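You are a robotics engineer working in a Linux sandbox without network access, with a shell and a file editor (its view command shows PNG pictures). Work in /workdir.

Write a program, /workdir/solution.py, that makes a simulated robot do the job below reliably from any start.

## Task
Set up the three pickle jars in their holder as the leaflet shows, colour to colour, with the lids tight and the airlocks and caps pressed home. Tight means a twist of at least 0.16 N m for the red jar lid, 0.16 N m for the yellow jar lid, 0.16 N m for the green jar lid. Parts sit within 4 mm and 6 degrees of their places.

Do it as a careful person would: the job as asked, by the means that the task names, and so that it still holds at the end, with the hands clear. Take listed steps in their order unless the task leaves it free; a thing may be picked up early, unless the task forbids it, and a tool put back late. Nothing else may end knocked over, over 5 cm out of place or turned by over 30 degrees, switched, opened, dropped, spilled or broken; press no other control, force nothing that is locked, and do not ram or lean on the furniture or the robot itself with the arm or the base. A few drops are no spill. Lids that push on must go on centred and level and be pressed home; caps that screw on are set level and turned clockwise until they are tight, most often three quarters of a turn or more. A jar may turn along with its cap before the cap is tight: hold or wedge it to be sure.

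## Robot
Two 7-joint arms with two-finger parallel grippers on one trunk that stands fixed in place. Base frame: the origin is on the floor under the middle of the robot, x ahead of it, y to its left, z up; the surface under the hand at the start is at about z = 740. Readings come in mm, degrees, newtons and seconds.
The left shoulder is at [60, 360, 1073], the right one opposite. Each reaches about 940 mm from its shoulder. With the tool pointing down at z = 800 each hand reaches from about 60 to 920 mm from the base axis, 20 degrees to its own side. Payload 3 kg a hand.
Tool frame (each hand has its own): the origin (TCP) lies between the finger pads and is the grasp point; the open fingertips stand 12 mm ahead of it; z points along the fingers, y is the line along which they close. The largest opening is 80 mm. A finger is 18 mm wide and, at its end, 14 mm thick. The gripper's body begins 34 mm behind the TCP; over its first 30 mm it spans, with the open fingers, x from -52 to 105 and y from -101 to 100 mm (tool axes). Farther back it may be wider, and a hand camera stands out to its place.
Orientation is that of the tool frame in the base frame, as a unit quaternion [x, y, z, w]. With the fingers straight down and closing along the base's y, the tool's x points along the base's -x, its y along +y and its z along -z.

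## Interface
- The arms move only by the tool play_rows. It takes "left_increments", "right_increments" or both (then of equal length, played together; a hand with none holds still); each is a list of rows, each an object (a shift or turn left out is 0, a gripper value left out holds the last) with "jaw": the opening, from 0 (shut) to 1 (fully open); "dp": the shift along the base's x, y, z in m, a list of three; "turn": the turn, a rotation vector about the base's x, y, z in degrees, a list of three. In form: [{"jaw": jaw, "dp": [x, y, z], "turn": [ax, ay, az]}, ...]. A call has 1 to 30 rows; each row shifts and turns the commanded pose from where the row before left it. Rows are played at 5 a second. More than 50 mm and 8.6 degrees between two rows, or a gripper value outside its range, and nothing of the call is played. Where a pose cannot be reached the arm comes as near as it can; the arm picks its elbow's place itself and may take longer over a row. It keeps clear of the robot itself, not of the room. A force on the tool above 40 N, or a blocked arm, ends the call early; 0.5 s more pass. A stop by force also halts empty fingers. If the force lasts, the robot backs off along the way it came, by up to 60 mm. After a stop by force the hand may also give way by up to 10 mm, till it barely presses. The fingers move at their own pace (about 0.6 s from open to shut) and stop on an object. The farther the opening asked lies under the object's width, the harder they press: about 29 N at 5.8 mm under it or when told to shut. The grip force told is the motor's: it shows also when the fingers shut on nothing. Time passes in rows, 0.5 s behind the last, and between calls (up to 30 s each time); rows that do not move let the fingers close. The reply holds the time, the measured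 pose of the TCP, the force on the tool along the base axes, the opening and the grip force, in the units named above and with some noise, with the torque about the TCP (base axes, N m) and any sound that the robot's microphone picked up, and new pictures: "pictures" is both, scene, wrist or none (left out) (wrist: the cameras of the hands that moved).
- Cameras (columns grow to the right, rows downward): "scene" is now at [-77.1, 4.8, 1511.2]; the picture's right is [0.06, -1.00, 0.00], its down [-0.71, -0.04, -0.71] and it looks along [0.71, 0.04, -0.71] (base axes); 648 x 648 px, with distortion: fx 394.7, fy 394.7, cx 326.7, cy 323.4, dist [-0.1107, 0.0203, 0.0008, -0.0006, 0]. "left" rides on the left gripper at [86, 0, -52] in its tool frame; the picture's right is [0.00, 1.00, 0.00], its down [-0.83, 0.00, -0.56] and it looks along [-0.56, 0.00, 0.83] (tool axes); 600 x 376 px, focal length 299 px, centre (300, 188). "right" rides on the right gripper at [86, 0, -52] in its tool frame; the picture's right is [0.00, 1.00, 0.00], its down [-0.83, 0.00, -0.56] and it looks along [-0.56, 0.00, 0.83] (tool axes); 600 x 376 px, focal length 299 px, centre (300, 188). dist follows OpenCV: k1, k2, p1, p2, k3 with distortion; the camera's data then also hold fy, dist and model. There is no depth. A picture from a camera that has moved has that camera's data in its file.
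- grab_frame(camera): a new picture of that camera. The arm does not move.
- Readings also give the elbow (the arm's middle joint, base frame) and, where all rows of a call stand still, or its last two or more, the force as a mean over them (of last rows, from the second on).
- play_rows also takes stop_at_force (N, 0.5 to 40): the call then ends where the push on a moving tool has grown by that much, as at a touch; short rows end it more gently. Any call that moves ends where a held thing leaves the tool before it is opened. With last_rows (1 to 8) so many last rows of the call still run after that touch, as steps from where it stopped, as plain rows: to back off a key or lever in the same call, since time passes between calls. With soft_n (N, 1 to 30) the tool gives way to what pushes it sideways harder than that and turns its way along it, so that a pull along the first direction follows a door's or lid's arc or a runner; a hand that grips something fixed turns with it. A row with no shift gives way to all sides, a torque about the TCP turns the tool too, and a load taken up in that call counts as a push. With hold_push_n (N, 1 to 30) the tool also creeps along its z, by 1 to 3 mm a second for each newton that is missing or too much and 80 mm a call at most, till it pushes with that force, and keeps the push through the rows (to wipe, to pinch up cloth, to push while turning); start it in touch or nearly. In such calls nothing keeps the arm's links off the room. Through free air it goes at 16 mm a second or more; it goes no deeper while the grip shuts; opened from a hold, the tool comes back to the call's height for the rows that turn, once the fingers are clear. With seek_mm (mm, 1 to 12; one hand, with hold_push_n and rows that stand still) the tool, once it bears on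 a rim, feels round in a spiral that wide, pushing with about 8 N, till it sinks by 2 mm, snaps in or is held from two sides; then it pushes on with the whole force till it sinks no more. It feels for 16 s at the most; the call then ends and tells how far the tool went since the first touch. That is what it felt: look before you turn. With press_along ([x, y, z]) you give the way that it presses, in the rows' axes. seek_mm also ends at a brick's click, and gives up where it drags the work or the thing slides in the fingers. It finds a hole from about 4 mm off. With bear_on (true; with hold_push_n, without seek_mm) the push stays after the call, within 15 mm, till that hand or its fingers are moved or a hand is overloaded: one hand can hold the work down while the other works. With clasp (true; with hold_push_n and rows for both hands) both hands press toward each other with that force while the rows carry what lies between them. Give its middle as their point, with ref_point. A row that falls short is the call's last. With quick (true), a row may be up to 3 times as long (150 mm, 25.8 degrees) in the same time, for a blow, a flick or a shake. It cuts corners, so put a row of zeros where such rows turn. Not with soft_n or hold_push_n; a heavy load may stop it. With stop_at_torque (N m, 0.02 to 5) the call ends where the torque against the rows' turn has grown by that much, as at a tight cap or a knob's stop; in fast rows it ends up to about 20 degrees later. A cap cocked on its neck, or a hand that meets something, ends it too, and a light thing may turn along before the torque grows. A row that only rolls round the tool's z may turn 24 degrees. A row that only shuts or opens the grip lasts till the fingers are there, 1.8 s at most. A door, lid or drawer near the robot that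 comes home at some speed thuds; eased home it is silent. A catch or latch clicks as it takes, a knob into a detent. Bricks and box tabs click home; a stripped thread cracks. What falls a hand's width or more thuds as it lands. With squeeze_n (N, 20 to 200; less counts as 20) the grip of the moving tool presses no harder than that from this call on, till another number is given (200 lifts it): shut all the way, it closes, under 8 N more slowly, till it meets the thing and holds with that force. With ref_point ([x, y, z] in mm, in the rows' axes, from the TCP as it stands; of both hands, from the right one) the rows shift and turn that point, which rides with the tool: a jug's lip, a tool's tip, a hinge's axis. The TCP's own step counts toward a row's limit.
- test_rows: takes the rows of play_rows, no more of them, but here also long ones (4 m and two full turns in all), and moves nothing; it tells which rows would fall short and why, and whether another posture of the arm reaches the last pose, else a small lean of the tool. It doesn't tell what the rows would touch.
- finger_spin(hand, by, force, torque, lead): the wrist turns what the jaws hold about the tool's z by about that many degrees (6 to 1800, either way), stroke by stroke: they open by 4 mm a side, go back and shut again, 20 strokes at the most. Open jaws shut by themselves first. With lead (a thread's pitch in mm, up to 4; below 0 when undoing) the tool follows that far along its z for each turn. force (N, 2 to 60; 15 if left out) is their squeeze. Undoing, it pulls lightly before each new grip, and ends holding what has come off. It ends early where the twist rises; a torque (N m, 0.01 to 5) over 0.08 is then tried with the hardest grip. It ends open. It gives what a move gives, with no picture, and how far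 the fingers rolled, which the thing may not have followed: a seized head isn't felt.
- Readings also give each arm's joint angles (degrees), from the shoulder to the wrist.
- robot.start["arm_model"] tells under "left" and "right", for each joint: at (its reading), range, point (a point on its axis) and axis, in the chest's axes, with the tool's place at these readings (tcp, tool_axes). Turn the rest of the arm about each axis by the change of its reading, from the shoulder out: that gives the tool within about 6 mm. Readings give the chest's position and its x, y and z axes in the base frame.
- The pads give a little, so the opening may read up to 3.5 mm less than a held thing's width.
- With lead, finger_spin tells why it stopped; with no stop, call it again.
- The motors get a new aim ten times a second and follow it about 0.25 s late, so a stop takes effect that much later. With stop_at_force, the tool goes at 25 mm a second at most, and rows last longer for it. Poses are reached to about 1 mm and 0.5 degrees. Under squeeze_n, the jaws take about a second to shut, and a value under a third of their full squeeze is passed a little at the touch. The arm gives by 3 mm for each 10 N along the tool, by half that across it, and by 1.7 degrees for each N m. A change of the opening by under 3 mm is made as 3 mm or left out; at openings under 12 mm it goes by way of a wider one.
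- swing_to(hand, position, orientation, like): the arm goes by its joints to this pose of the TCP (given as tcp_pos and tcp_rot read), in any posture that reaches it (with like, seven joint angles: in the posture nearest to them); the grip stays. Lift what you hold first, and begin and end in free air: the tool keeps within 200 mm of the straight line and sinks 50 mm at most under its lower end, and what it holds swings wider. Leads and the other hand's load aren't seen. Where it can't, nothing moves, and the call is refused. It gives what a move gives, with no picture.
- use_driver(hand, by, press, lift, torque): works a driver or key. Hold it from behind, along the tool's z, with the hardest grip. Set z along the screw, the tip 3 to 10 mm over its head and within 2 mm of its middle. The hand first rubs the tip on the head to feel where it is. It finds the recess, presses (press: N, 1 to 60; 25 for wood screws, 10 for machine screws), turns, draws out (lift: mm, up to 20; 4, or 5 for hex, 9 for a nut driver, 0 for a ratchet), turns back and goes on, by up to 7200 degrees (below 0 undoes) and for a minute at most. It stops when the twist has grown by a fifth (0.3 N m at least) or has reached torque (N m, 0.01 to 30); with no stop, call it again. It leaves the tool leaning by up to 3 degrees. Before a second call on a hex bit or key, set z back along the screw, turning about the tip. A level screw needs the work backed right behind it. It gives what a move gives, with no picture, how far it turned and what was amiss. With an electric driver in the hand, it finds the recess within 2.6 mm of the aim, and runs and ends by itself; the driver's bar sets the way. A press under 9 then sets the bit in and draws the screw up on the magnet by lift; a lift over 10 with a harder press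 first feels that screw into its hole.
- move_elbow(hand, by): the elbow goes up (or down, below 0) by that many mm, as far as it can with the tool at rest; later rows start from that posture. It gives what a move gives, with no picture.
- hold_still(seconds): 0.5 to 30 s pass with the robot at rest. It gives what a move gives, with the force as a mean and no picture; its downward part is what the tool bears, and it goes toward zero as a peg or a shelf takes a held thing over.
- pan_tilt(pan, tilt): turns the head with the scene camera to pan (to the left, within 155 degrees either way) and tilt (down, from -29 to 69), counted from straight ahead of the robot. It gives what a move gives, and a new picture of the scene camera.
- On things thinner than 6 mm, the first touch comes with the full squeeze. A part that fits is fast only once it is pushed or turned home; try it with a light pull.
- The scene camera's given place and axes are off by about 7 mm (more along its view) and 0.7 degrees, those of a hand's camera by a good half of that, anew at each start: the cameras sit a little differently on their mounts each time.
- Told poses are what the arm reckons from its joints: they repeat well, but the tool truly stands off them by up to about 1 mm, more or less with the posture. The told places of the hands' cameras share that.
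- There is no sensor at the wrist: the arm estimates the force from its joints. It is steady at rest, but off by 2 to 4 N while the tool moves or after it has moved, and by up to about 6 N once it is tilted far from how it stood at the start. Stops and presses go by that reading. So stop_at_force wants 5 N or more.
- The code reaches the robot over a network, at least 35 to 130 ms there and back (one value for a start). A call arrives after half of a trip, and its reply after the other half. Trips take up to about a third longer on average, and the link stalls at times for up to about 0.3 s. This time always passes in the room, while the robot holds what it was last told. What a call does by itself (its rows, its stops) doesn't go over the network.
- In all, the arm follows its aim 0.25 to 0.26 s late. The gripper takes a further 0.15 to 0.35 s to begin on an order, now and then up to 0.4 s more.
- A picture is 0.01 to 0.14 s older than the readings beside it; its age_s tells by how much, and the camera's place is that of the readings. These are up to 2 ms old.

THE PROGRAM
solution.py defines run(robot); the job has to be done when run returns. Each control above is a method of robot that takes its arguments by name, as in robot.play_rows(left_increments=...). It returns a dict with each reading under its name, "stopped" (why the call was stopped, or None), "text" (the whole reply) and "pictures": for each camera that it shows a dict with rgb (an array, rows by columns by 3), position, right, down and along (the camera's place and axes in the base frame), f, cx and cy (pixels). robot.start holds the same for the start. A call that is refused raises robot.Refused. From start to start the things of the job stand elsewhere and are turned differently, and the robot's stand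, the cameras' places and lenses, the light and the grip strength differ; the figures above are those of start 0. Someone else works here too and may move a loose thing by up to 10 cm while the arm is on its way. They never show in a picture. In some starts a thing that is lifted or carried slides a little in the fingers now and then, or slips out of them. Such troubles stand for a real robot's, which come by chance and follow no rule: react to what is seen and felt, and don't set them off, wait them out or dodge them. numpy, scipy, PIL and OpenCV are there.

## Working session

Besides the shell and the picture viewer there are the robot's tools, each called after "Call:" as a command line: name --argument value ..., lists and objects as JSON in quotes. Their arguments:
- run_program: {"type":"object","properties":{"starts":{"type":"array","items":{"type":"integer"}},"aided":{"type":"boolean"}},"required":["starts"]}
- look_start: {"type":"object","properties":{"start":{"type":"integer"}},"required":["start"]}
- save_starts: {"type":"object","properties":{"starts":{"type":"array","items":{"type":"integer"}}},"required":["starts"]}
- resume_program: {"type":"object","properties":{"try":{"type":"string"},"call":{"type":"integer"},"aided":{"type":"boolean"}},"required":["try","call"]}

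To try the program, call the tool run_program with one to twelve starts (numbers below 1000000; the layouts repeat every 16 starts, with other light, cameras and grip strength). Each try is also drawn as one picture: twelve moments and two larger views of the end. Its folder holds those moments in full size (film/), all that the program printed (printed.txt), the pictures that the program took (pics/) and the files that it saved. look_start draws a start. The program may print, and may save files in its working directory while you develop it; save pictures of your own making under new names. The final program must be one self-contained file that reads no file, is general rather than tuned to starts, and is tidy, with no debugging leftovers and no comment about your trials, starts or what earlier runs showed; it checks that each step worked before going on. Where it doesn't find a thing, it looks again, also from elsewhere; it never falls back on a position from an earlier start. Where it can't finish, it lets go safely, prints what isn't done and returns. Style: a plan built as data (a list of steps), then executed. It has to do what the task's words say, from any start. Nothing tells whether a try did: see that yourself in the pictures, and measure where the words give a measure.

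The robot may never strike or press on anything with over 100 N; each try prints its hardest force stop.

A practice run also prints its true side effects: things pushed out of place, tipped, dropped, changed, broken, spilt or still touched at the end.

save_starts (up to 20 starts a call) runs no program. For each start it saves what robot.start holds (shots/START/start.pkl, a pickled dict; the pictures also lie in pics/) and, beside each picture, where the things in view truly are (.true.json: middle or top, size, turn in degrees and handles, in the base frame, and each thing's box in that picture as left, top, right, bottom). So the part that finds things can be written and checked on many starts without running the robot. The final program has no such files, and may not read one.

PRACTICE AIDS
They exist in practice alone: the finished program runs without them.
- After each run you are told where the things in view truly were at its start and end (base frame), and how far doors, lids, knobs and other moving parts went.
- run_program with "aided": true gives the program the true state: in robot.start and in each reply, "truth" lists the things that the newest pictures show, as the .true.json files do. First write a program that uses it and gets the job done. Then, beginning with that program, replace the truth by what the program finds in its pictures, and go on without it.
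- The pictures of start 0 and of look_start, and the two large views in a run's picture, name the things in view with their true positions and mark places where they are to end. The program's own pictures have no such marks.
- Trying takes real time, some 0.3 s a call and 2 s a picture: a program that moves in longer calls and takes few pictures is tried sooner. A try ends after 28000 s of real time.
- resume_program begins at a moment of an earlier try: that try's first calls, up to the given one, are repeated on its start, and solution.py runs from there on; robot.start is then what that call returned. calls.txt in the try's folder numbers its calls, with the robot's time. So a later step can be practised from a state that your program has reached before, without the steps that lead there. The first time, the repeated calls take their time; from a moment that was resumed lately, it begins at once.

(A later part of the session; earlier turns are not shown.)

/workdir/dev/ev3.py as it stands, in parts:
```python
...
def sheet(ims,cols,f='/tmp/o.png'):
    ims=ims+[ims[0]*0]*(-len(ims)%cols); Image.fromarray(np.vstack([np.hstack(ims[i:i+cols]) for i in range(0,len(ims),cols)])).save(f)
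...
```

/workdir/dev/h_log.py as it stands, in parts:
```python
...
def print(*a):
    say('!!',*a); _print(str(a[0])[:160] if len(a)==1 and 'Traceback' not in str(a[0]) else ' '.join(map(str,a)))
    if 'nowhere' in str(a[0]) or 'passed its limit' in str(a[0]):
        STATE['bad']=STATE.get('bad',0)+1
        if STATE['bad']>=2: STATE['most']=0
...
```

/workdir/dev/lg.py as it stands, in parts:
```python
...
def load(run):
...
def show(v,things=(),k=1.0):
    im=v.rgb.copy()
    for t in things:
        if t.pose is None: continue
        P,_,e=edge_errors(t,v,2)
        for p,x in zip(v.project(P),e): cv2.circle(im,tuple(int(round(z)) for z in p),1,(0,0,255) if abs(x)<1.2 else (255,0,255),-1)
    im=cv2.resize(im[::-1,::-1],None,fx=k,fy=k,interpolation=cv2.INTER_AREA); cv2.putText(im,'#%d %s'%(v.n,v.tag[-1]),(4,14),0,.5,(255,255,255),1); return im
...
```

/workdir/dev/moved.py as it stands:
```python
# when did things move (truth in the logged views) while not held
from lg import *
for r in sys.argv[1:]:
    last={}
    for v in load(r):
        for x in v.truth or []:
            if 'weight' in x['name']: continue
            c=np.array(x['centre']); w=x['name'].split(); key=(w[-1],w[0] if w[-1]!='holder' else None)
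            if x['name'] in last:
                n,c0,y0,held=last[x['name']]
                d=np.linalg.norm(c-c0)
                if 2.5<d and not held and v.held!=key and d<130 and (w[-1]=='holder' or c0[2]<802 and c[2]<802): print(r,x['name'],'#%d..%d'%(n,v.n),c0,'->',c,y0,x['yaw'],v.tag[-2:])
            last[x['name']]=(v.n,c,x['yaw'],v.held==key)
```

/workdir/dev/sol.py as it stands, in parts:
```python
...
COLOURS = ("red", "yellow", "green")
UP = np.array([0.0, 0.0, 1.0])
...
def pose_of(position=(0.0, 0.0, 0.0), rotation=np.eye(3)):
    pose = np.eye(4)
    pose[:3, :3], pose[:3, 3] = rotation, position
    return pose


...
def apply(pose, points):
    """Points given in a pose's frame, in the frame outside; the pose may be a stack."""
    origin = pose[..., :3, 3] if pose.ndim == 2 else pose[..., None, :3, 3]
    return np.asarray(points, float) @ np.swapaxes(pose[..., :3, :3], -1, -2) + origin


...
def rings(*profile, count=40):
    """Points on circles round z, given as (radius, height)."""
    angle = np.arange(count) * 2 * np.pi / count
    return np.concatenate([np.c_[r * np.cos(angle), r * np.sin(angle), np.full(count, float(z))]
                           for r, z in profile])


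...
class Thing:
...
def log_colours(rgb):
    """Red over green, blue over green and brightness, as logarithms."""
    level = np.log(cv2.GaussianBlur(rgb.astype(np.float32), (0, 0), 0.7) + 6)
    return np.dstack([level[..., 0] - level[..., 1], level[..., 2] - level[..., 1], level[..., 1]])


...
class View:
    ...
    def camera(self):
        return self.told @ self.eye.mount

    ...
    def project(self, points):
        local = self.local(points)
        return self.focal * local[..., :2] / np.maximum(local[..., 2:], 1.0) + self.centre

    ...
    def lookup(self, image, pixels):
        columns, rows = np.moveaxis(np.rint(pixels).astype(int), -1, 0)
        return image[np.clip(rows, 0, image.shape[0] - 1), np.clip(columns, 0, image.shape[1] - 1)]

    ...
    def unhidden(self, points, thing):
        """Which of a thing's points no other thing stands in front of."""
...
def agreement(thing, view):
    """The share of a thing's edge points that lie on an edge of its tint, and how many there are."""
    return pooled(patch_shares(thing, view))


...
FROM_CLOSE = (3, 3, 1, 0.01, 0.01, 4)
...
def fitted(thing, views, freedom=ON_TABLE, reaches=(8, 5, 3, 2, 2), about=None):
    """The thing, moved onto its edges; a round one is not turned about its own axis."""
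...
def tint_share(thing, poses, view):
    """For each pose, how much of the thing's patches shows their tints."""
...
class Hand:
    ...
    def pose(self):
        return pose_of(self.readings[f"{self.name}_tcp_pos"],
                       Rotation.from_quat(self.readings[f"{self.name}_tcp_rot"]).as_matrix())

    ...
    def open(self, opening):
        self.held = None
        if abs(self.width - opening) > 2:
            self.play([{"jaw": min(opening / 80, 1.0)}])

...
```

```bash
cd /workdir
echo == 138; grep -B7 -A14 "DROP green weight" runs/026_start138/trace.txt | cut -c1-170; echo == 131; grep -A14 "STEP put a weight into the green" runs/026_start131/trace.txt | head -16 | cut -c1-170; echo == 128; grep -B5 -A8 "DROP red weight" runs/026_start128/trace.txt | cut -c1-170; echo == 137;  grep -A34 "STEP press the red airlock" runs/026_start137/trace.txt | head -40 | cut -c1-190
```

```text
== 138
 275.2 #202    shows True red weight ag 0.74/111 err (1.8,-0.3,-1.4) lean 0.0/0
 275.2 #202    seated red weight ag 0.35/113 err (0.0,0.6,0.5) lean 0.0/0 fast False
 275.2 #202 STEP put a weight into the green jar
 275.2 #202   take green weight (488.7,333.2,753.5) left slant 0 skew 0 cost 0.0 
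 279.0 #206    recheck True green weight ag 0.62/120 err (0.6,0.0,0.5) lean 0.0/0
 283.2 #208     feel 8.0 free (0.2,0.7,-0.2) z 765.8
 284.3 #209     shut 13.1 25.2
 292.1 #213    DROP green weight (612.5,-81.8,922.8)
 293.1 #214 !! put a weight into the green jar: the green weight slipped out of the fingers
 293.1 #214 STEP put a weight into the green jar
 293.1 #214    SEARCH green weight
 312.5 #232    shows True green weight ag 0.10/120 err (-2.7,-92.9,1.9) lean 0.0/0
 312.5 #232    found green weight (618.9,-105.2,846.5) lean 0 placed
 312.5 #232 STEP screw the yellow lid on tight
 312.5 #232   take yellow lid (734.9,62.0,749.5) left slant 15 skew 0 cost 4.8 
 325.4 #241    recheck True yellow lid ag 0.98/183 err (-0.2,0.2,-0.5) lean 0.0/0
 329.7 #243     feel 8.0 free (-0.0,0.5,-0.7) z 754.7
 331.6 #244     shut 58.1 25.0
 337.5 #249    DROP yellow lid (621.5,-10.2,892.1)
 339.3 #251    grasp yellow lid ag 0.99/136 err (-0.4,-0.1,0.5) lean 0.4/0 change (-4.6,0.6,15.6) (0.0,0.3,-0.0)
 339.3 #251    holder holder ag 0.96/308 err (-1.1,-0.6,-0.0) lean 0.0/0
 341.0 #253     STOP play_rows stopped in row 2 (left hand): the held thing left the tool; the commanded pose is now the measured one
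== 131
 307.2 #227 STEP put a weight into the green jar
 307.2 #227   take green weight (945.0,293.9,753.5) left slant 40 skew 0 cost 18.4 to (600.0,220.0,740.0) lean 0
 315.8 #232    recheck True green weight ag 1.00/133 err (0.7,-1.1,0.5) lean 0.0/0
 319.8 #234     feel 8.0 free (0.1,-0.8,-0.4) z 773.2
 320.9 #235     shut 0.0 27.9
 323.1 #237 !! put a weight into the green jar: the fingers did not close on the green weight as they should
 323.1 #237 STEP put a weight into the green jar
 323.1 #237    SEARCH green weight
 324.2 #238    VAULT left
 360.4 #262    examine True (997.5,303.5,753.5) green weight ag 0.89/90 err (-0.6,0.7,0.5) lean 0.0/0
 360.4 #262    found green weight (997.4,303.7,753.5) lean 0 
 360.4 #262 !! put a weight into the green jar: no way was found to bring the green weight to its seat
 360.4 #262 STEP put a weight into the green jar
 360.4 #262 !! put a weight into the green jar: no way was found to bring the green weight to its seat
 360.4 #262 STEP put a weight into the green jar
 360.4 #262 !! put a weight into the green jar: no way was found to bring the green weight to its seat
== 128
 353.6 #239 STEP put a weight into the red jar
 353.6 #239   take red weight (548.4,223.9,753.5) left slant 0 skew 0 cost 0.0 
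 358.8 #243    recheck True red weight ag 0.63/120 err (0.7,-0.8,0.5) lean 0.0/0
 362.9 #245     feel 8.0 free (-0.1,0.5,-0.1) z 765.9
 364.1 #246     shut 12.7 37.2
 370.0 #250    DROP red weight (646.5,28.8,922.9)
 371.2 #251 !! put a weight into the red jar: the red weight slipped out of the fingers
 371.2 #251 STEP put a weight into the red jar
 371.2 #251    SEARCH red weight
 383.0 #265    shows False red weight ag 0.10/120 err (93.0,19.1,3.5) lean 0.0/0
 383.0 #265    shows False red weight ag 0.13/99 err (93.5,20.0,-0.2) lean 0.0/0
 383.0 #265    shows False red weight ag 0.11/98 err (92.9,20.2,0.1) lean 0.0/0
 416.9 #290    examine True (571.8,56.0,754.3) red weight ag 1.00/52 err (-0.9,-1.4,1.2) lean 132.0/133
 416.9 #290    found red weight (570.1,53.6,754.2) lean 132 
== 137
 848.5 #487 STEP press the red airlock into its lid
 848.5 #487   take red airlock (578.8,44.3,756.0) left slant 60 skew 0 cost 9.9 
 865.8 #491     elbow right [-38.8, -222.1, 1351.7]
 875.2 #497    recheck False red airlock ag 0.00/176 err (60.8,-140.7,-0.0) lean 90.0/90
 875.2 #497    SEARCH red airlock
 919.0 #523    examine True (519.1,185.9,756.0) red airlock ag 0.73/134 err (0.3,0.2,0.0) lean 90.0/90
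 919.0 #523    found red airlock (518.3,185.2,756.0) lean 90 
 919.0 #523   take red airlock (518.3,185.2,756.0) left slant 90 skew 0 cost 20.8 to (585.0,-80.0,756.0) lean 90
 949.5 #529    recheck True red airlock ag 0.96/118 err (0.7,1.0,0.0) lean 90.0/90
 952.9 #531     feel 8.0 touch (-0.2,-0.3,12.1) z 773.9
 953.9 #532 !! press the red airlock into its lid: the hand met something over the red airlock
 953.9 #532 STEP press the red airlock into its lid
 953.9 #532    SEARCH red airlock
 995.0 #558    examine True (518.8,185.7,756.0) red airlock ag 0.77/135 err (0.4,0.3,0.0) lean 90.0/90
 995.0 #558    found red airlock (518.4,185.3,756.0) lean 90 
 995.0 #558   take red airlock (518.4,185.3,756.0) left slant 90 skew 0 cost 21.1 to (585.0,-80.0,756.0) lean 90
1033.6 #564    recheck True red airlock ag 0.81/160 err (0.5,-0.2,0.0) lean 90.0/90
1037.2 #566     feel 8.0 touch (-0.1,1.0,12.2) z 774.0
1038.3 #567 !! press the red airlock into its lid: the hand met something over the red airlock
1038.3 #567 STEP press the red airlock into its lid
1038.3 #567    SEARCH red airlock
1077.1 #592    examine True (518.6,185.6,756.0) red airlock ag 0.77/134 err (0.5,0.7,0.0) lean 90.0/90
1077.1 #592    found red airlock (518.5,185.7,756.0) lean 90 
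1077.1 #592   take red airlock (518.5,185.7,756.0) right slant 90 skew 0 cost 22.6 to (585.0,-80.0,756.0) lean 90
1112.7 #600     elbow right [184.0, -143.1, 1283.0]
1114.6 #602    recheck True red airlock ag 0.96/119 err (-0.2,1.7,0.0) lean 90.0/90
1118.3 #604     feel 8.0 touch (0.2,1.4,12.4) z 774.2
1119.4 #605 !! press the red airlock into its lid: the hand met something over the red airlock
1119.4 #605 STEP press the red airlock into its lid
1119.4 #605    SEARCH red airlock
1127.7 #609     elbow right [-103.0, -347.1, 1356.0]
1166.2 #634    examine True (518.3,185.8,756.0) red airlock ag 0.75/134 err (0.5,0.9,-0.0) lean 90.0/90
1166.2 #634    found red airlock (518.5,185.9,756.0) lean 90 
1166.2 #634   take red airlock (518.5,185.9,756.0) right slant 90 skew 0 cost 22.6 to (585.0,-80.0,756.0) lean 90
1199.1 #638     elbow left [-104.9, 353.0, 1355.0]
1209.2 #643    recheck True red airlock ag 0.87/158 err (-0.2,1.2,-0.0) lean 90.0/90
1212.9 #645     feel 8.0 touch (0.6,0.7,12.3) z 774.1
1213.9 #646 !! press the red airlock into its lid: the hand met something over the red airlock
1213.9 #646 STEP press the red airlock into its lid
1213.9 #646    SEARCH red airlock
```

```bash
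cd /workdir/dev; grep -n "red airlock\|red cap" ../runs/026_start137/trace.txt | head -12 | cut -c1-170; python3 moved.py 026_start{137,131,128,132,140} | cut -c1-170; cat > /tmp/a.py <<'E'
import sys; sys.path.insert(0,'/workdir/dev')
from lg import *
ims=[]
V=load('026_start138'); ims+=[show(v,[v.T['weight','green']],.66) for v in V if 214<v.n<=232]
V=load('026_start131'); ims+=[show(v,[v.T['weight','green']],.66) for v in V if v.n==232]
V=load('026_start128'); ims+=[show(v,[],.66) for v in V if 280<v.n<=290][-2:]
V=load('026_start137'); ims+=[show(v,[v.T['airlock','red'],v.T['cap','red']],.66) for v in V if v.n in(497,523,529)]
v=[v for v in V if v.n==529][0]; print(v.T['cap','red'].middle,[x for x in v.truth if 'cap' in x['name']])
sheet(ims,3)
E
python3 /tmp/a.py
```

```text
4: 112.1 #100   take red airlock (825.3,79.6,756.0) left slant 81 skew -25 cost 20.3 to (625.0,40.0,756.0) lean 90
5: 146.5 #105    recheck True red airlock ag 0.86/118 err (0.6,-0.1,0.0) lean 90.0/90
8: 158.1 #113    grasp red airlock ag 0.57/54 err (-0.7,-5.1,7.5) lean 90.6/86 change (1.3,-1.5,-7.7) (-1.2,-2.5,-13.4)
10: 164.4 #118    recheck True red airlock ag 0.92/115 err (1.8,1.3,-0.0) lean 90.0/90
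178: 848.5 #487 STEP press the red airlock into its lid
179: 848.5 #487   take red airlock (578.8,44.3,756.0) left slant 60 skew 0 cost 9.9 
181: 875.2 #497    recheck False red airlock ag 0.00/176 err (60.8,-140.7,-0.0) lean 90.0/90
182: 875.2 #497    SEARCH red airlock
183: 919.0 #523    examine True (519.1,185.9,756.0) red airlock ag 0.73/134 err (0.3,0.2,0.0) lean 90.0/90
184: 919.0 #523    found red airlock (518.3,185.2,756.0) lean 90 
185: 919.0 #523   take red airlock (518.3,185.2,756.0) left slant 90 skew 0 cost 20.8 to (585.0,-80.0,756.0) lean 90
186: 949.5 #529    recheck True red airlock ag 0.96/118 err (0.7,1.0,0.0) lean 90.0/90
026_start137 yellow label jar #149..166 [459. -40. 799.] -> [556. -17. 769.] -151.0 -154.0 ['look_round', 'picture_from']
026_start137 red airlock cap #149..166 [508. 167. 746.] -> [485. 205. 746.] -89.0 -85.0 ['look_round', 'picture_from']
026_start137 green jar lid #149..166 [ 575. -103.  750.] -> [ 579. -146.  750.] -165.0 -156.0 ['look_round', 'picture_from']
026_start132 oak jar holder #111..119 [640. 120. 757.] -> [637. 123. 757.] -90.0 -91.0 ['set_down', 'regard']
026_start132 red airlock #111..119 [780.  -8. 756.] -> [806. -33. 756.] -126.0 -17.0 ['set_down', 'regard']
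026_start140 red jar lid #329..339 [ 578. -426.  750.] -> [ 574. -424.  750.] 25.0 25.0 ['look_round', 'picture_from']
026_start140 red airlock #480..493 [461. 118. 756.] -> [459.  97. 756.] 2.0 -180.0 ['look_round', 'picture_from']
026_start140 red airlock #498..502 [459.  97. 756.] -> [449. 101. 756.] -180.0 2.0 ['look_round', 'picture_from']
026_start140 red airlock #502..507 [449. 101. 756.] -> [401. 130. 756.] 2.0 -178.0 ['look_round', 'picture_from']
[508.33533798 167.33768243 746.49973924] [{'name': 'red airlock cap', 'centre': [485.0, 205.0, 746.0], 'size': [38.0, 38.0, 13.0], 'yaw': -85.0, 'tilt': 0, 'foot_top_z': [740.0, 753.0]}, {'name': 'yellow airlock cap', 'centre': [581.0, -212.0, 746.0], 'size': [38.0, 38.0, 13.0], 'yaw': 22.0, 'tilt': 0, 'foot_top_z': [740.0, 753.0]}, {'name': 'green airlock cap', 'centre': [627.0, -329.0, 746.0], 'size': [38.0, 38.0, 13.0], 'yaw': -7.0, 'tilt': 0, 'foot_top_z': [740.0, 753.0]}]
```

View /tmp/o.png

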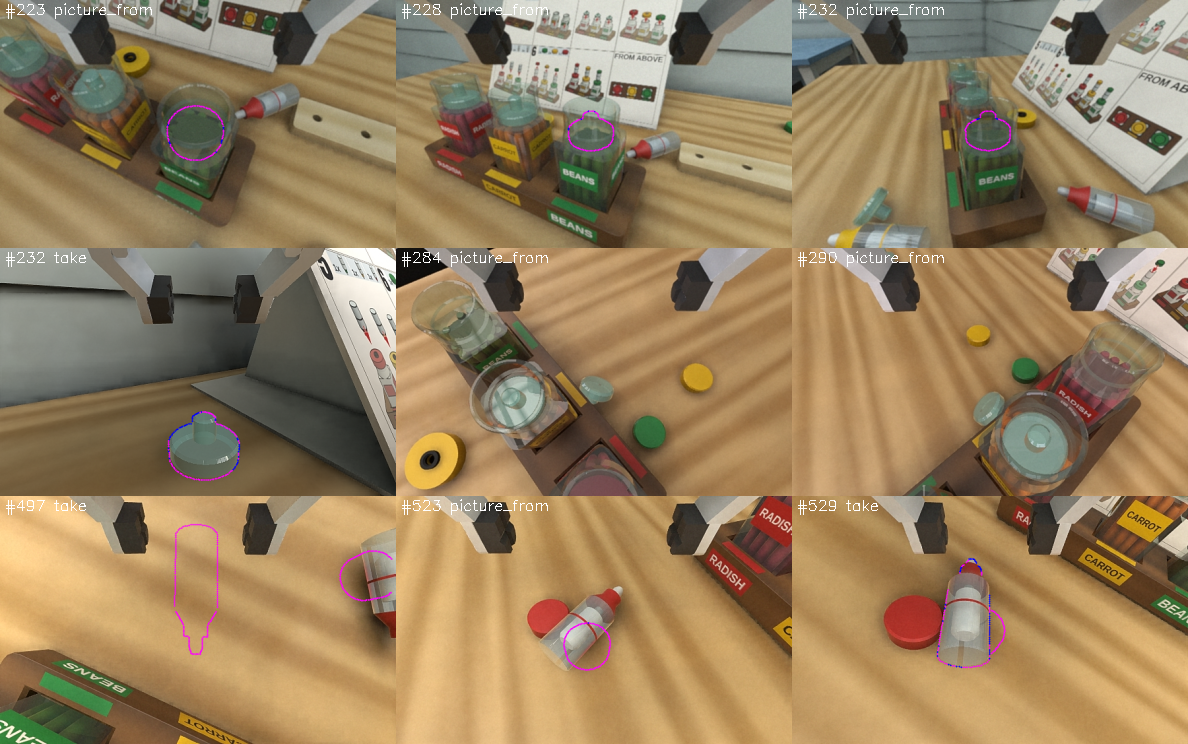

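```bash
cd /workdir/dev
grep -h -A3 "take .* weight (94[0-9]\|take .* cap (92" ../runs/02[256]*/trace.txt | grep "take\|feel\|shut" | cut -c1-130; cat > ev31.py <<'E'
# colour of the place of a weight in its jar, with and without
from lg import *
import os
D=[]
for r in sorted(os.listdir('/workdir/runs')):
    if not os.path.exists(f'/workdir/runs/{r}/log.pkl') or r<'018': continue
    for v in load(r):
        for c in COLOURS:
            j,w,l=(v.T[k,c] for k in('jar','weight','lid'))
            if not j.placed or j.pose is None or l.placed or v.held in(('weight',c),('lid',c)) or w.pose is None and c!='green' : continue
            home=j.pose@pose_of(UP*84); t=Thing('weight',c,home,True)
            to=v.camera[:3,3]-t.middle; d=np.linalg.norm(to)
            if d>300: continue
            P=apply(home,rings((11,11.8),(16,11.8),count=12))
            if v.unhidden(P,t).mean()<.9: continue
            there=w.placed and not(r=='026_start138' and c=='green')
            L=v.lookup(log_colours(v.rgb)-v.eye.table,v.project(P))
            D.append(dict(r=r,n=v.n,c=c,there=there,sl=to[2]/d,d=d,L=L,share=tint_share(t,home[None],v)[0],ag=agreement(fitted(t,[v],FROM_CLOSE),v)[0]))
pickle.dump(D,open('/tmp/w.pkl','wb'))
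for c in COLOURS:
  for there in(True,False):
    for lo,hi in((.3,.65),(.65,1)):
        S=[d for d in D if d['c']==c and d['there']==there and lo<d['sl']<=hi]
        if not S: continue
        M=np.array([np.median(d['L'],0) for d in S]); q=lambda x:'/'.join('%.2f'%y for y in np.percentile(x,[0,5,50,95,100]))
        print(c,there,lo,len(S),'r',q(M[:,0]),'b',q(M[:,1]),'v',q(M[:,2]),'share',q([d['share'] for d in S]))
E
python3 ev31.py
```

```text
 315.6 #230   take red weight (945.4,292.1,753.5) left slant 55 skew 0 cost 16.0 to (580.0,160.0,740.0) lean 0
 333.0 #237     feel 8.0 free (-0.2,0.5,-0.2) z 771.5
 793.9 #485   take yellow cap (922.1,-182.7,746.5) right slant 55 skew 0 cost 18.5 to (440.0,0.0,740.0) lean 0
 813.0 #500     feel 8.0 free (0.3,0.6,0.0) z 759.2
 258.1 #196   take green weight (945.1,292.2,753.5) left slant 40 skew 0 cost 18.5 to (600.0,200.0,740.0) lean 0
 271.6 #203     feel 8.0 free (-0.7,0.4,-0.1) z 773.5
 319.8 #231   take red weight (943.7,352.8,753.5) left slant 35 skew 0 cost 9.0 to (580.0,100.0,740.0) lean 0
 330.9 #237     feel 8.0 free (0.5,-0.5,-1.6) z 767.4
 307.2 #227   take green weight (945.0,293.9,753.5) left slant 40 skew 0 cost 18.4 to (600.0,220.0,740.0) lean 0
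 319.8 #234     feel 8.0 free (0.1,-0.8,-0.4) z 773.2
 320.9 #235     shut 0.0 27.9
1010.1 #591   take yellow cap (921.8,-182.8,746.5) right slant 55 skew 0 cost 22.4 to (460.0,0.0,740.0) lean 0
1029.3 #599     feel 8.0 free (-0.1,0.7,-2.0) z 757.2
1031.0 #600     shut 37.1 31.5
red True 0.3 22 r -0.42/-0.42/-0.41/-0.35/-0.35 b 0.24/0.25/0.27/0.29/0.30 v -0.14/-0.14/-0.04/0.18/0.20 share 1.00/1.00/1.00/1.00/1.00
red True 0.65 57 r -0.42/-0.41/-0.39/-0.36/-0.35 b 0.24/0.27/0.29/0.32/0.32 v -0.15/-0.08/0.06/0.21/0.64 share 0.98/0.99/1.00/1.00/1.00
red False 0.3 33 r -0.41/-0.30/-0.17/-0.06/-0.06 b 0.10/0.15/0.28/0.30/0.32 v -0.41/-0.39/-0.23/0.05/0.18 share 0.26/0.30/0.46/0.86/1.00
red False 0.65 78 r -0.36/-0.14/-0.03/0.01/0.12 b 0.20/0.26/0.32/0.36/0.39 v -0.63/-0.57/-0.41/0.05/0.21 share 0.00/0.07/0.19/0.38/1.00
yellow True 0.3 41 r -0.43/-0.42/-0.40/-0.35/-0.35 b 0.24/0.25/0.27/0.29/0.30 v -0.22/-0.11/-0.02/0.14/0.28 share 0.98/1.00/1.00/1.00/1.00
yellow True 0.65 110 r -0.42/-0.42/-0.39/-0.35/-0.32 b 0.25/0.26/0.28/0.31/0.32 v -0.17/-0.07/0.06/0.22/0.34 share 0.97/1.00/1.00/1.00/1.00
yellow False 0.3 75 r -0.33/-0.32/-0.17/-0.05/-0.03 b 0.12/0.13/0.20/0.27/0.28 v -0.60/-0.52/-0.29/0.03/0.40 share 0.08/0.14/0.45/1.00/1.00
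yellow False 0.65 39 r -0.33/-0.32/-0.04/0.01/0.09 b 0.11/0.12/0.16/0.25/0.25 v -0.44/-0.42/-0.28/-0.07/0.18 share 0.00/0.02/0.20/1.00/1.00
green True 0.3 22 r -0.44/-0.43/-0.41/-0.39/-0.26 b 0.23/0.24/0.26/0.28/0.31 v -0.20/-0.14/-0.03/0.05/0.54 share 0.27/0.81/1.00/1.00/1.00
green True 0.65 72 r -0.44/-0.43/-0.40/-0.34/-0.32 b 0.25/0.26/0.29/0.31/0.32 v -0.12/-0.06/0.08/0.31/0.68 share 1.00/1.00/1.00/1.00/1.00
green False 0.3 17 r -0.29/-0.29/-0.25/-0.23/-0.23 b 0.10/0.10/0.15/0.22/0.23 v -0.49/-0.48/-0.20/0.14/0.32 share 0.60/0.67/0.91/0.96/0.97
green False 0.65 86 r -0.34/-0.32/-0.26/-0.23/-0.22 b 0.09/0.11/0.15/0.25/0.27 v -0.54/-0.41/-0.27/0.06/0.19 share 0.53/0.68/0.92/0.99/1.00
```

```bash
cd /workdir; wc -l dev/src/*.py; ls dev; ls
```

```text
   311 dev/src/10_geometry.py
   564 dev/src/20_vision.py
   137 dev/src/30_reach.py
   228 dev/src/40_hand.py
   303 dev/src/50_planner.py
   278 dev/src/60_scene.py
   354 dev/src/70_job.py
  2175 total
bak
base.py
build.sh
ed.py
ev1.py
ev10.py
ev11.py
ev12.py
ev13.py
ev14.py
ev15.py
ev16.py
ev17.py
ev18.py
ev19.py
ev2.py
ev20.py
ev21.py
ev22.py
ev23.py
ev24.py
ev25.py
ev26.py
ev27.py
ev28.py
ev29.py
ev3.py
ev30.py
ev31.py
ev4.py
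ev5.py
ev6.py
ev7.py
ev8.py
ev9.py
ex1.py
ex2.py
ex3.py
ex4.py
ex5.py
geo.py
h_drop.py
h_flip.py
h_log.py
h_resume.py
h_survey.py
h_x.py
kin.py
kin1.py
lay2.py
layouts.pkl
lg.py
mkresume.py
mont.py
moved.py
rectify.py
resume.pkl
sol.py
src
st.py
t5.py
vis0.py
__pycache__
dev
lay.py
pics
runs
shots
solution.py
start0
```

```bash
cd /workdir; cat dev/src/00*.py dev/src/10_geometry.py 2>/dev/null
```

```text
"""Set up three pickle jars in their holder: jars, weights, lids, airlocks, caps.

Everything is found with the two hand cameras, by fitting the outlines of coloured models to
the pictures. Lengths are in mm, angles in degrees, poses are 4 x 4 matrices in the base frame.
"""
from collections import Counter
from collections.abc import Callable
from dataclasses import dataclass, replace
from functools import cache, cached_property, partial
from itertools import product

import cv2
import numpy as np
from numpy.linalg import inv as inverse
from scipy.spatial.transform import Rotation

TABLE = 740.0
HANDS = ("left", "right")
COLOURS = ("red", "yellow", "green")
UP = np.array([0.0, 0.0, 1.0])
WORK_AREA = ((250.0, 1010.0), (-600.0, 650.0))


# ---------------------------------------------------------------- poses

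def spin(axis, degrees):
    """The rotation matrix for a turn about an axis."""
    axis = np.asarray(axis, float)
    return Rotation.from_rotvec(axis / np.linalg.norm(axis) * degrees, degrees=True).as_matrix()


def turned(yaw=0.0, tilt=0.0):
    """A tilt about y, then a yaw about z."""
    (cy, ct), (sy, st) = np.cos(np.radians([yaw, tilt])), np.sin(np.radians([yaw, tilt]))
    return np.array([[cy * ct, -sy, cy * st], [sy * ct, cy, sy * st], [-st, 0.0, ct]])


def pointing(yaw=0.0, tilt=0.0):
    """The tool pointing down; a positive tilt swings the fingers to the camera's side."""
    return turned(yaw, tilt + 180.0)


def pose_of(position=(0.0, 0.0, 0.0), rotation=np.eye(3)):
    pose = np.eye(4)
    pose[:3, :3], pose[:3, 3] = rotation, position
    return pose


def shifted(pose, by):
    """Poses moved by vectors; either may be a stack."""
    by = np.asarray(by, float)
    change = np.zeros(by.shape[:-1] + (4, 4))
    change[..., :3, 3] = by
    return pose + change


def at_height(pose, z):
    return shifted(pose, UP * (z - pose[2, 3]))


def apply(pose, points):
    """Points given in a pose's frame, in the frame outside; the pose may be a stack."""
    origin = pose[..., :3, 3] if pose.ndim == 2 else pose[..., None, :3, 3]
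    return np.asarray(points, float) @ np.swapaxes(pose[..., :3, :3], -1, -2) + origin


def rotation_vector(matrix):
    return Rotation.from_matrix(matrix).as_rotvec(degrees=True)


def apart(a, b):
    """How far two poses lie from each other: (mm, degrees)."""
    return (np.linalg.norm(a[:3, 3] - b[:3, 3]),
            np.linalg.norm(rotation_vector(a[:3, :3] @ b[:3, :3].T)))


def heading(vector):
    return np.degrees(np.arctan2(vector[1], vector[0]))


def lean(pose):
    """The angle between a thing's own axis and the vertical."""
    return np.degrees(np.arccos(np.clip(pose[2, 2], -1.0, 1.0)))


def wrapped(degrees):
    return (degrees + 180.0) % 360.0 - 180.0


def spaced(points, distance):
    """The points in their order, without those that lie near an earlier one."""
    chosen = []
    for point in points:
        if all(np.linalg.norm(point - other) > distance for other in chosen):
            chosen.append(point)
    return chosen


def ramp(value, low, high):
    return np.clip((value - low) / (high - low), 0.0, 1.0)


# ---------------------------------------------------------------- the things

def rings(*profile, count=40):
    """Points on circles round z, given as (radius, height)."""
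    angle = np.arange(count) * 2 * np.pi / count
    return np.concatenate([np.c_[r * np.cos(angle), r * np.sin(angle), np.full(count, float(z))]
                           for r, z in profile])


def corners(xs, ys, zs):
    return np.array(list(product(xs, ys, zs)), float)


def shell(xs, ys, zs, step=10.0):
    """Points all over the faces of a box."""
    spans = [np.linspace(a, b, int(np.ceil((b - a) / step)) + 1) for a, b in (xs, ys, zs)]
    points = corners(*spans)
    return points[((points == points.min(0)) | (points == points.max(0))).any(1)]


@dataclass
class Patch:
    """A convex piece of one tint ("{}": the thing's colour). Higher layers hide lower ones."""
    tint: str
    points: np.ndarray
    facing: np.ndarray = None
    layer: int = 0
    least_slant: float = 0.2


@dataclass
class Rim:
    """A circle on a round wall, with the tint above (side 1) or below it (side -1)."""
    tint: str
    radius: float
    height: float
    side: int


@dataclass
class Grip:
    """A stretch of a thing by which it can be taken."""
    width: float
    low: float
    high: float
    cost: float = 0.0
    slant: float = 180.0           # the most that the fingers may lean from the thing's top
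    final: bool = True             # whether the thing can go into its seat held so
    leans: tuple = (0, 180)        # how the thing may lie to be taken so
    backs: tuple = (0, 3, 6)       # how far the TCP may stop short of the thing's axis


@dataclass
class Seat:
    """How a part sits on the one before it."""
    host: str
    height: float                  # of its origin over the host's
    depth: float                   # how far it goes in
    slant: float                   # the most that the hand may lean as it puts it in
    proud: float = 3.0             # the most that it stands out when it is merely set in


@dataclass
class Shape:
    """A kind of thing. Its origin is the middle of its foot as it stands when assembled."""
    patches: list
    solid: np.ndarray
    anchors: tuple = (0,)          # the patches whose blobs suggest where it is
    rests: tuple = (0,)            # the leans at which it can lie; the first is the usual one
    round: bool = True
    rims: tuple = ()
    disc: float = None             # a flat thing's thickness at its edge
    grips: tuple = ()
    seat: Seat = None

    def __post_init__(self):
        self.height = self.solid[:, 2].max()
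        self.middle = UP * self.height / 2
        self.radius = np.linalg.norm(self.solid - self.middle, axis=1).max()
        self.girth = np.linalg.norm(self.solid[:, :2], axis=1).max()

    def resting(self, xy, rotation, support=TABLE):
        """The pose with its middle over xy and its lowest point on the support."""
        foot = (self.solid @ rotation[2]).min()
        return pose_of([*(xy - (rotation @ self.middle)[:2]), support - foot], rotation)


POCKET = {"red": -95.0, "yellow": 0.0, "green": 95.0}
LEAFLET_FACE = turned(0, 27)
AIRLOCK_PROFILE = ((3.3, 0), (5, 4.5), (5, 12.5), (8.9, 12.6), (8.9, 21), (16, 33), (16, 90))
MARKS = [Patch(f"{colour} print", corners((x - 24, x + 24), (-44.5, -35.5), (34.3,)), UP, 1)
         for colour, x in POCKET.items()]
NAME_PLATES = corners((-130, 130), (-48,), (4, 30))


def label(tint, yaw, foot=(0, 0, 0)):
    """The label on one face of a jar."""
    return Patch(tint, corners((29.2,), (-20, 20), (46, 70)) @ turned(yaw).T + foot, turned(yaw)[:, 0])


SHAPES = {
    "holder": Shape(
        MARKS + [Patch("oak", np.r_[corners((-148, 148), (-43, 43), (34,)),
                                    corners((-143, 143), (-48, 48), (34,))], UP)],
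        shell((-148, 148), (-48, 48), (0, 34)), anchors=(0, 1, 2), round=False),
    "filled holder": Shape(
        [replace(mark, facing=turned(-90, 60)[:, 2], least_slant=0.4) for mark in MARKS]
        + [label(f"{colour} print", yaw, (x, 0, 9)) for yaw in (-90, 90) for colour, x in POCKET.items()],
        shell((-148, 148), (-48, 48), (0, 34)), anchors=range(9), round=False),
    "rack": Shape(
        [Patch("pale", corners((-85, 85), (-26, 26), (18,)), UP)],
        shell((-85, 85), (-26, 26), (0, 18)), round=False),
    "leaflet": Shape(
        [Patch("paper", corners((0,), (-210, 210), (0, 297)) @ LEAFLET_FACE.T, -LEAFLET_FACE[:, 0])],
        np.r_[shell((-1, -1), (-212, 212), (0, 297)) @ LEAFLET_FACE.T,
              shell((130, 195), (-212, 212), (265, 265))], round=False),
    "jar": Shape(
        [label("{} print", yaw) for yaw in (0, 90, 180, 270)],
        np.r_[shell((-29, 29), (-29, 29), (0, 84)),
              rings((28, 91), (26, 98), (26, 108), (26, 118), count=24)],
        rests=(0, 90), round=False,
        grips=(Grip(54, 99, 118, leans=(0, 30)),
               Grip(58, 28, 83, final=False, leans=(30, 180), backs=(15, 18, 21))),
        seat=Seat("holder", 9, 25, 45)),
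    "weight": Shape(
        [Patch("glass", rings((19.7, 0), (21.5, 1.8), (21.5, 10.6), (20.3, 11.8))),
         Patch("glass", rings((7, 11.8), (7, 25.8), (5.8, 27), count=20))],
        np.r_[rings((21.5, 0), (21.5, 11), (12, 11), count=24), rings((7, 19), (7, 27), count=12)],
        rests=(0, 90, 132, 180), disc=11.8,
        grips=(Grip(14, 12.5, 27, slant=90), Grip(43, 0, 11, final=False)), seat=Seat("jar", 84, 34, 15)),
    "lid": Shape(
        [Patch("{}", rings((29.6, 0), (29.6, 15))),
         Patch("black", rings((10, 15), (10, 19), count=24), UP, 1, -0.02)],
        np.r_[rings((29.5, 0), (29.5, 15), (20, 15), count=32), rings((10, 19), count=12)],
        rests=(0, 90, 168, 180), disc=15,
        grips=(Grip(59, 0, 19),), seat=Seat("jar", 106, 12, 35, 9)),
    "airlock": Shape(
        [Patch("{}", rings(*AIRLOCK_PROFILE[4:6]), -UP, 0, -0.88),
         Patch("{}", rings(*AIRLOCK_PROFILE[3:5], count=24), -UP, 0, -0.88),
         Patch("grey", rings(*AIRLOCK_PROFILE[5:])),
         Patch("grey", rings(*AIRLOCK_PROFILE[:3], count=16))],
        np.r_[rings(*AIRLOCK_PROFILE[:5], count=12),
              rings(*[(16, z) for z in np.linspace(33, 90, 8)], (8, 90), count=16)],
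        rests=(90, 180),
        rims=(Rim("{}", 16, 33, -1), Rim("{}", 16.2, 57.3, 1), Rim("{}", 16.2, 59.2, -1)),
        grips=(Grip(32, 41, 73), Grip(32, 49, 81, 0.3), Grip(32, 57, 89, 1.0)),
        seat=Seat("lid", 8, 11, 65, 4.5)),
    "cap": Shape(
        [Patch("{}", rings((18.9, 0), (18.9, 11.8), (17.7, 13)))],
        rings((19, 0), (19, 13), (9, 13), count=24),
        rests=(0, 90, 180), disc=13,
        grips=(Grip(38, 0, 13),), seat=Seat("airlock", 80.3, 10, 50, 6)),
}


@dataclass(eq=False)
class Thing:
    kind: str
    colour: str = None
    pose: np.ndarray = None        # None while its place is not known
    placed: bool = False           # in its seat
    fast: bool = False             # screwed tight or snapped in, if it is made for that
    trace: np.ndarray = None       # where it was before it went astray

    @property
    def shape(self):
        return SHAPES[self.kind]

    @property
    def name(self):
        return f"{self.colour} {self.kind}" if self.colour else self.kind

    @property
    def key(self):
        return self.kind, self.colour

    @property
    def middle(self):
        return apply(self.pose, self.shape.middle)

    @property
    def points(self):
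        return apply(self.pose, self.shape.solid)

    def tint(self, part):
        return part.tint.format(self.colour)

    def at(self, pose):
        return replace(self, pose=pose)

    def lose(self):
        if self.pose is not None:
            self.trace = np.r_[self.middle[:2], TABLE + 10]
        self.pose, self.placed, self.fast = None, False, False


# The hand as boxes in the tool frame: (x range, y range, z range).
HAND_BODY = [((-23, 23), (-102, 102), (-100, -34)), ((-52, -23), (-19, 19), (-82, -45)),
             ((23, 80), (-8, 8), (-100, -66)), ((76, 97), (-15, 15), (-86, -49)),
             ((97, 113), (-15, 15), (-86, -62)), ((-47, 47), (-95, 102), (-170, -100))]
CAMERA = np.array([86.0, 0.0, -52.0])
CAMERA_ALONG = np.array([-0.56, 0.0, 0.83])


def finger_boxes(opening):
    pieces = [(9, 0, 14, (-2, 12)), (10, 0, 20, (-12, -2)), (11, 4, 27, (-36, -12))]
    return [((-x, x), sorted(side * (opening / 2 + y) for y in (near, far)), zs)
            for side in (-1, 1) for x, near, far, zs in pieces]
```

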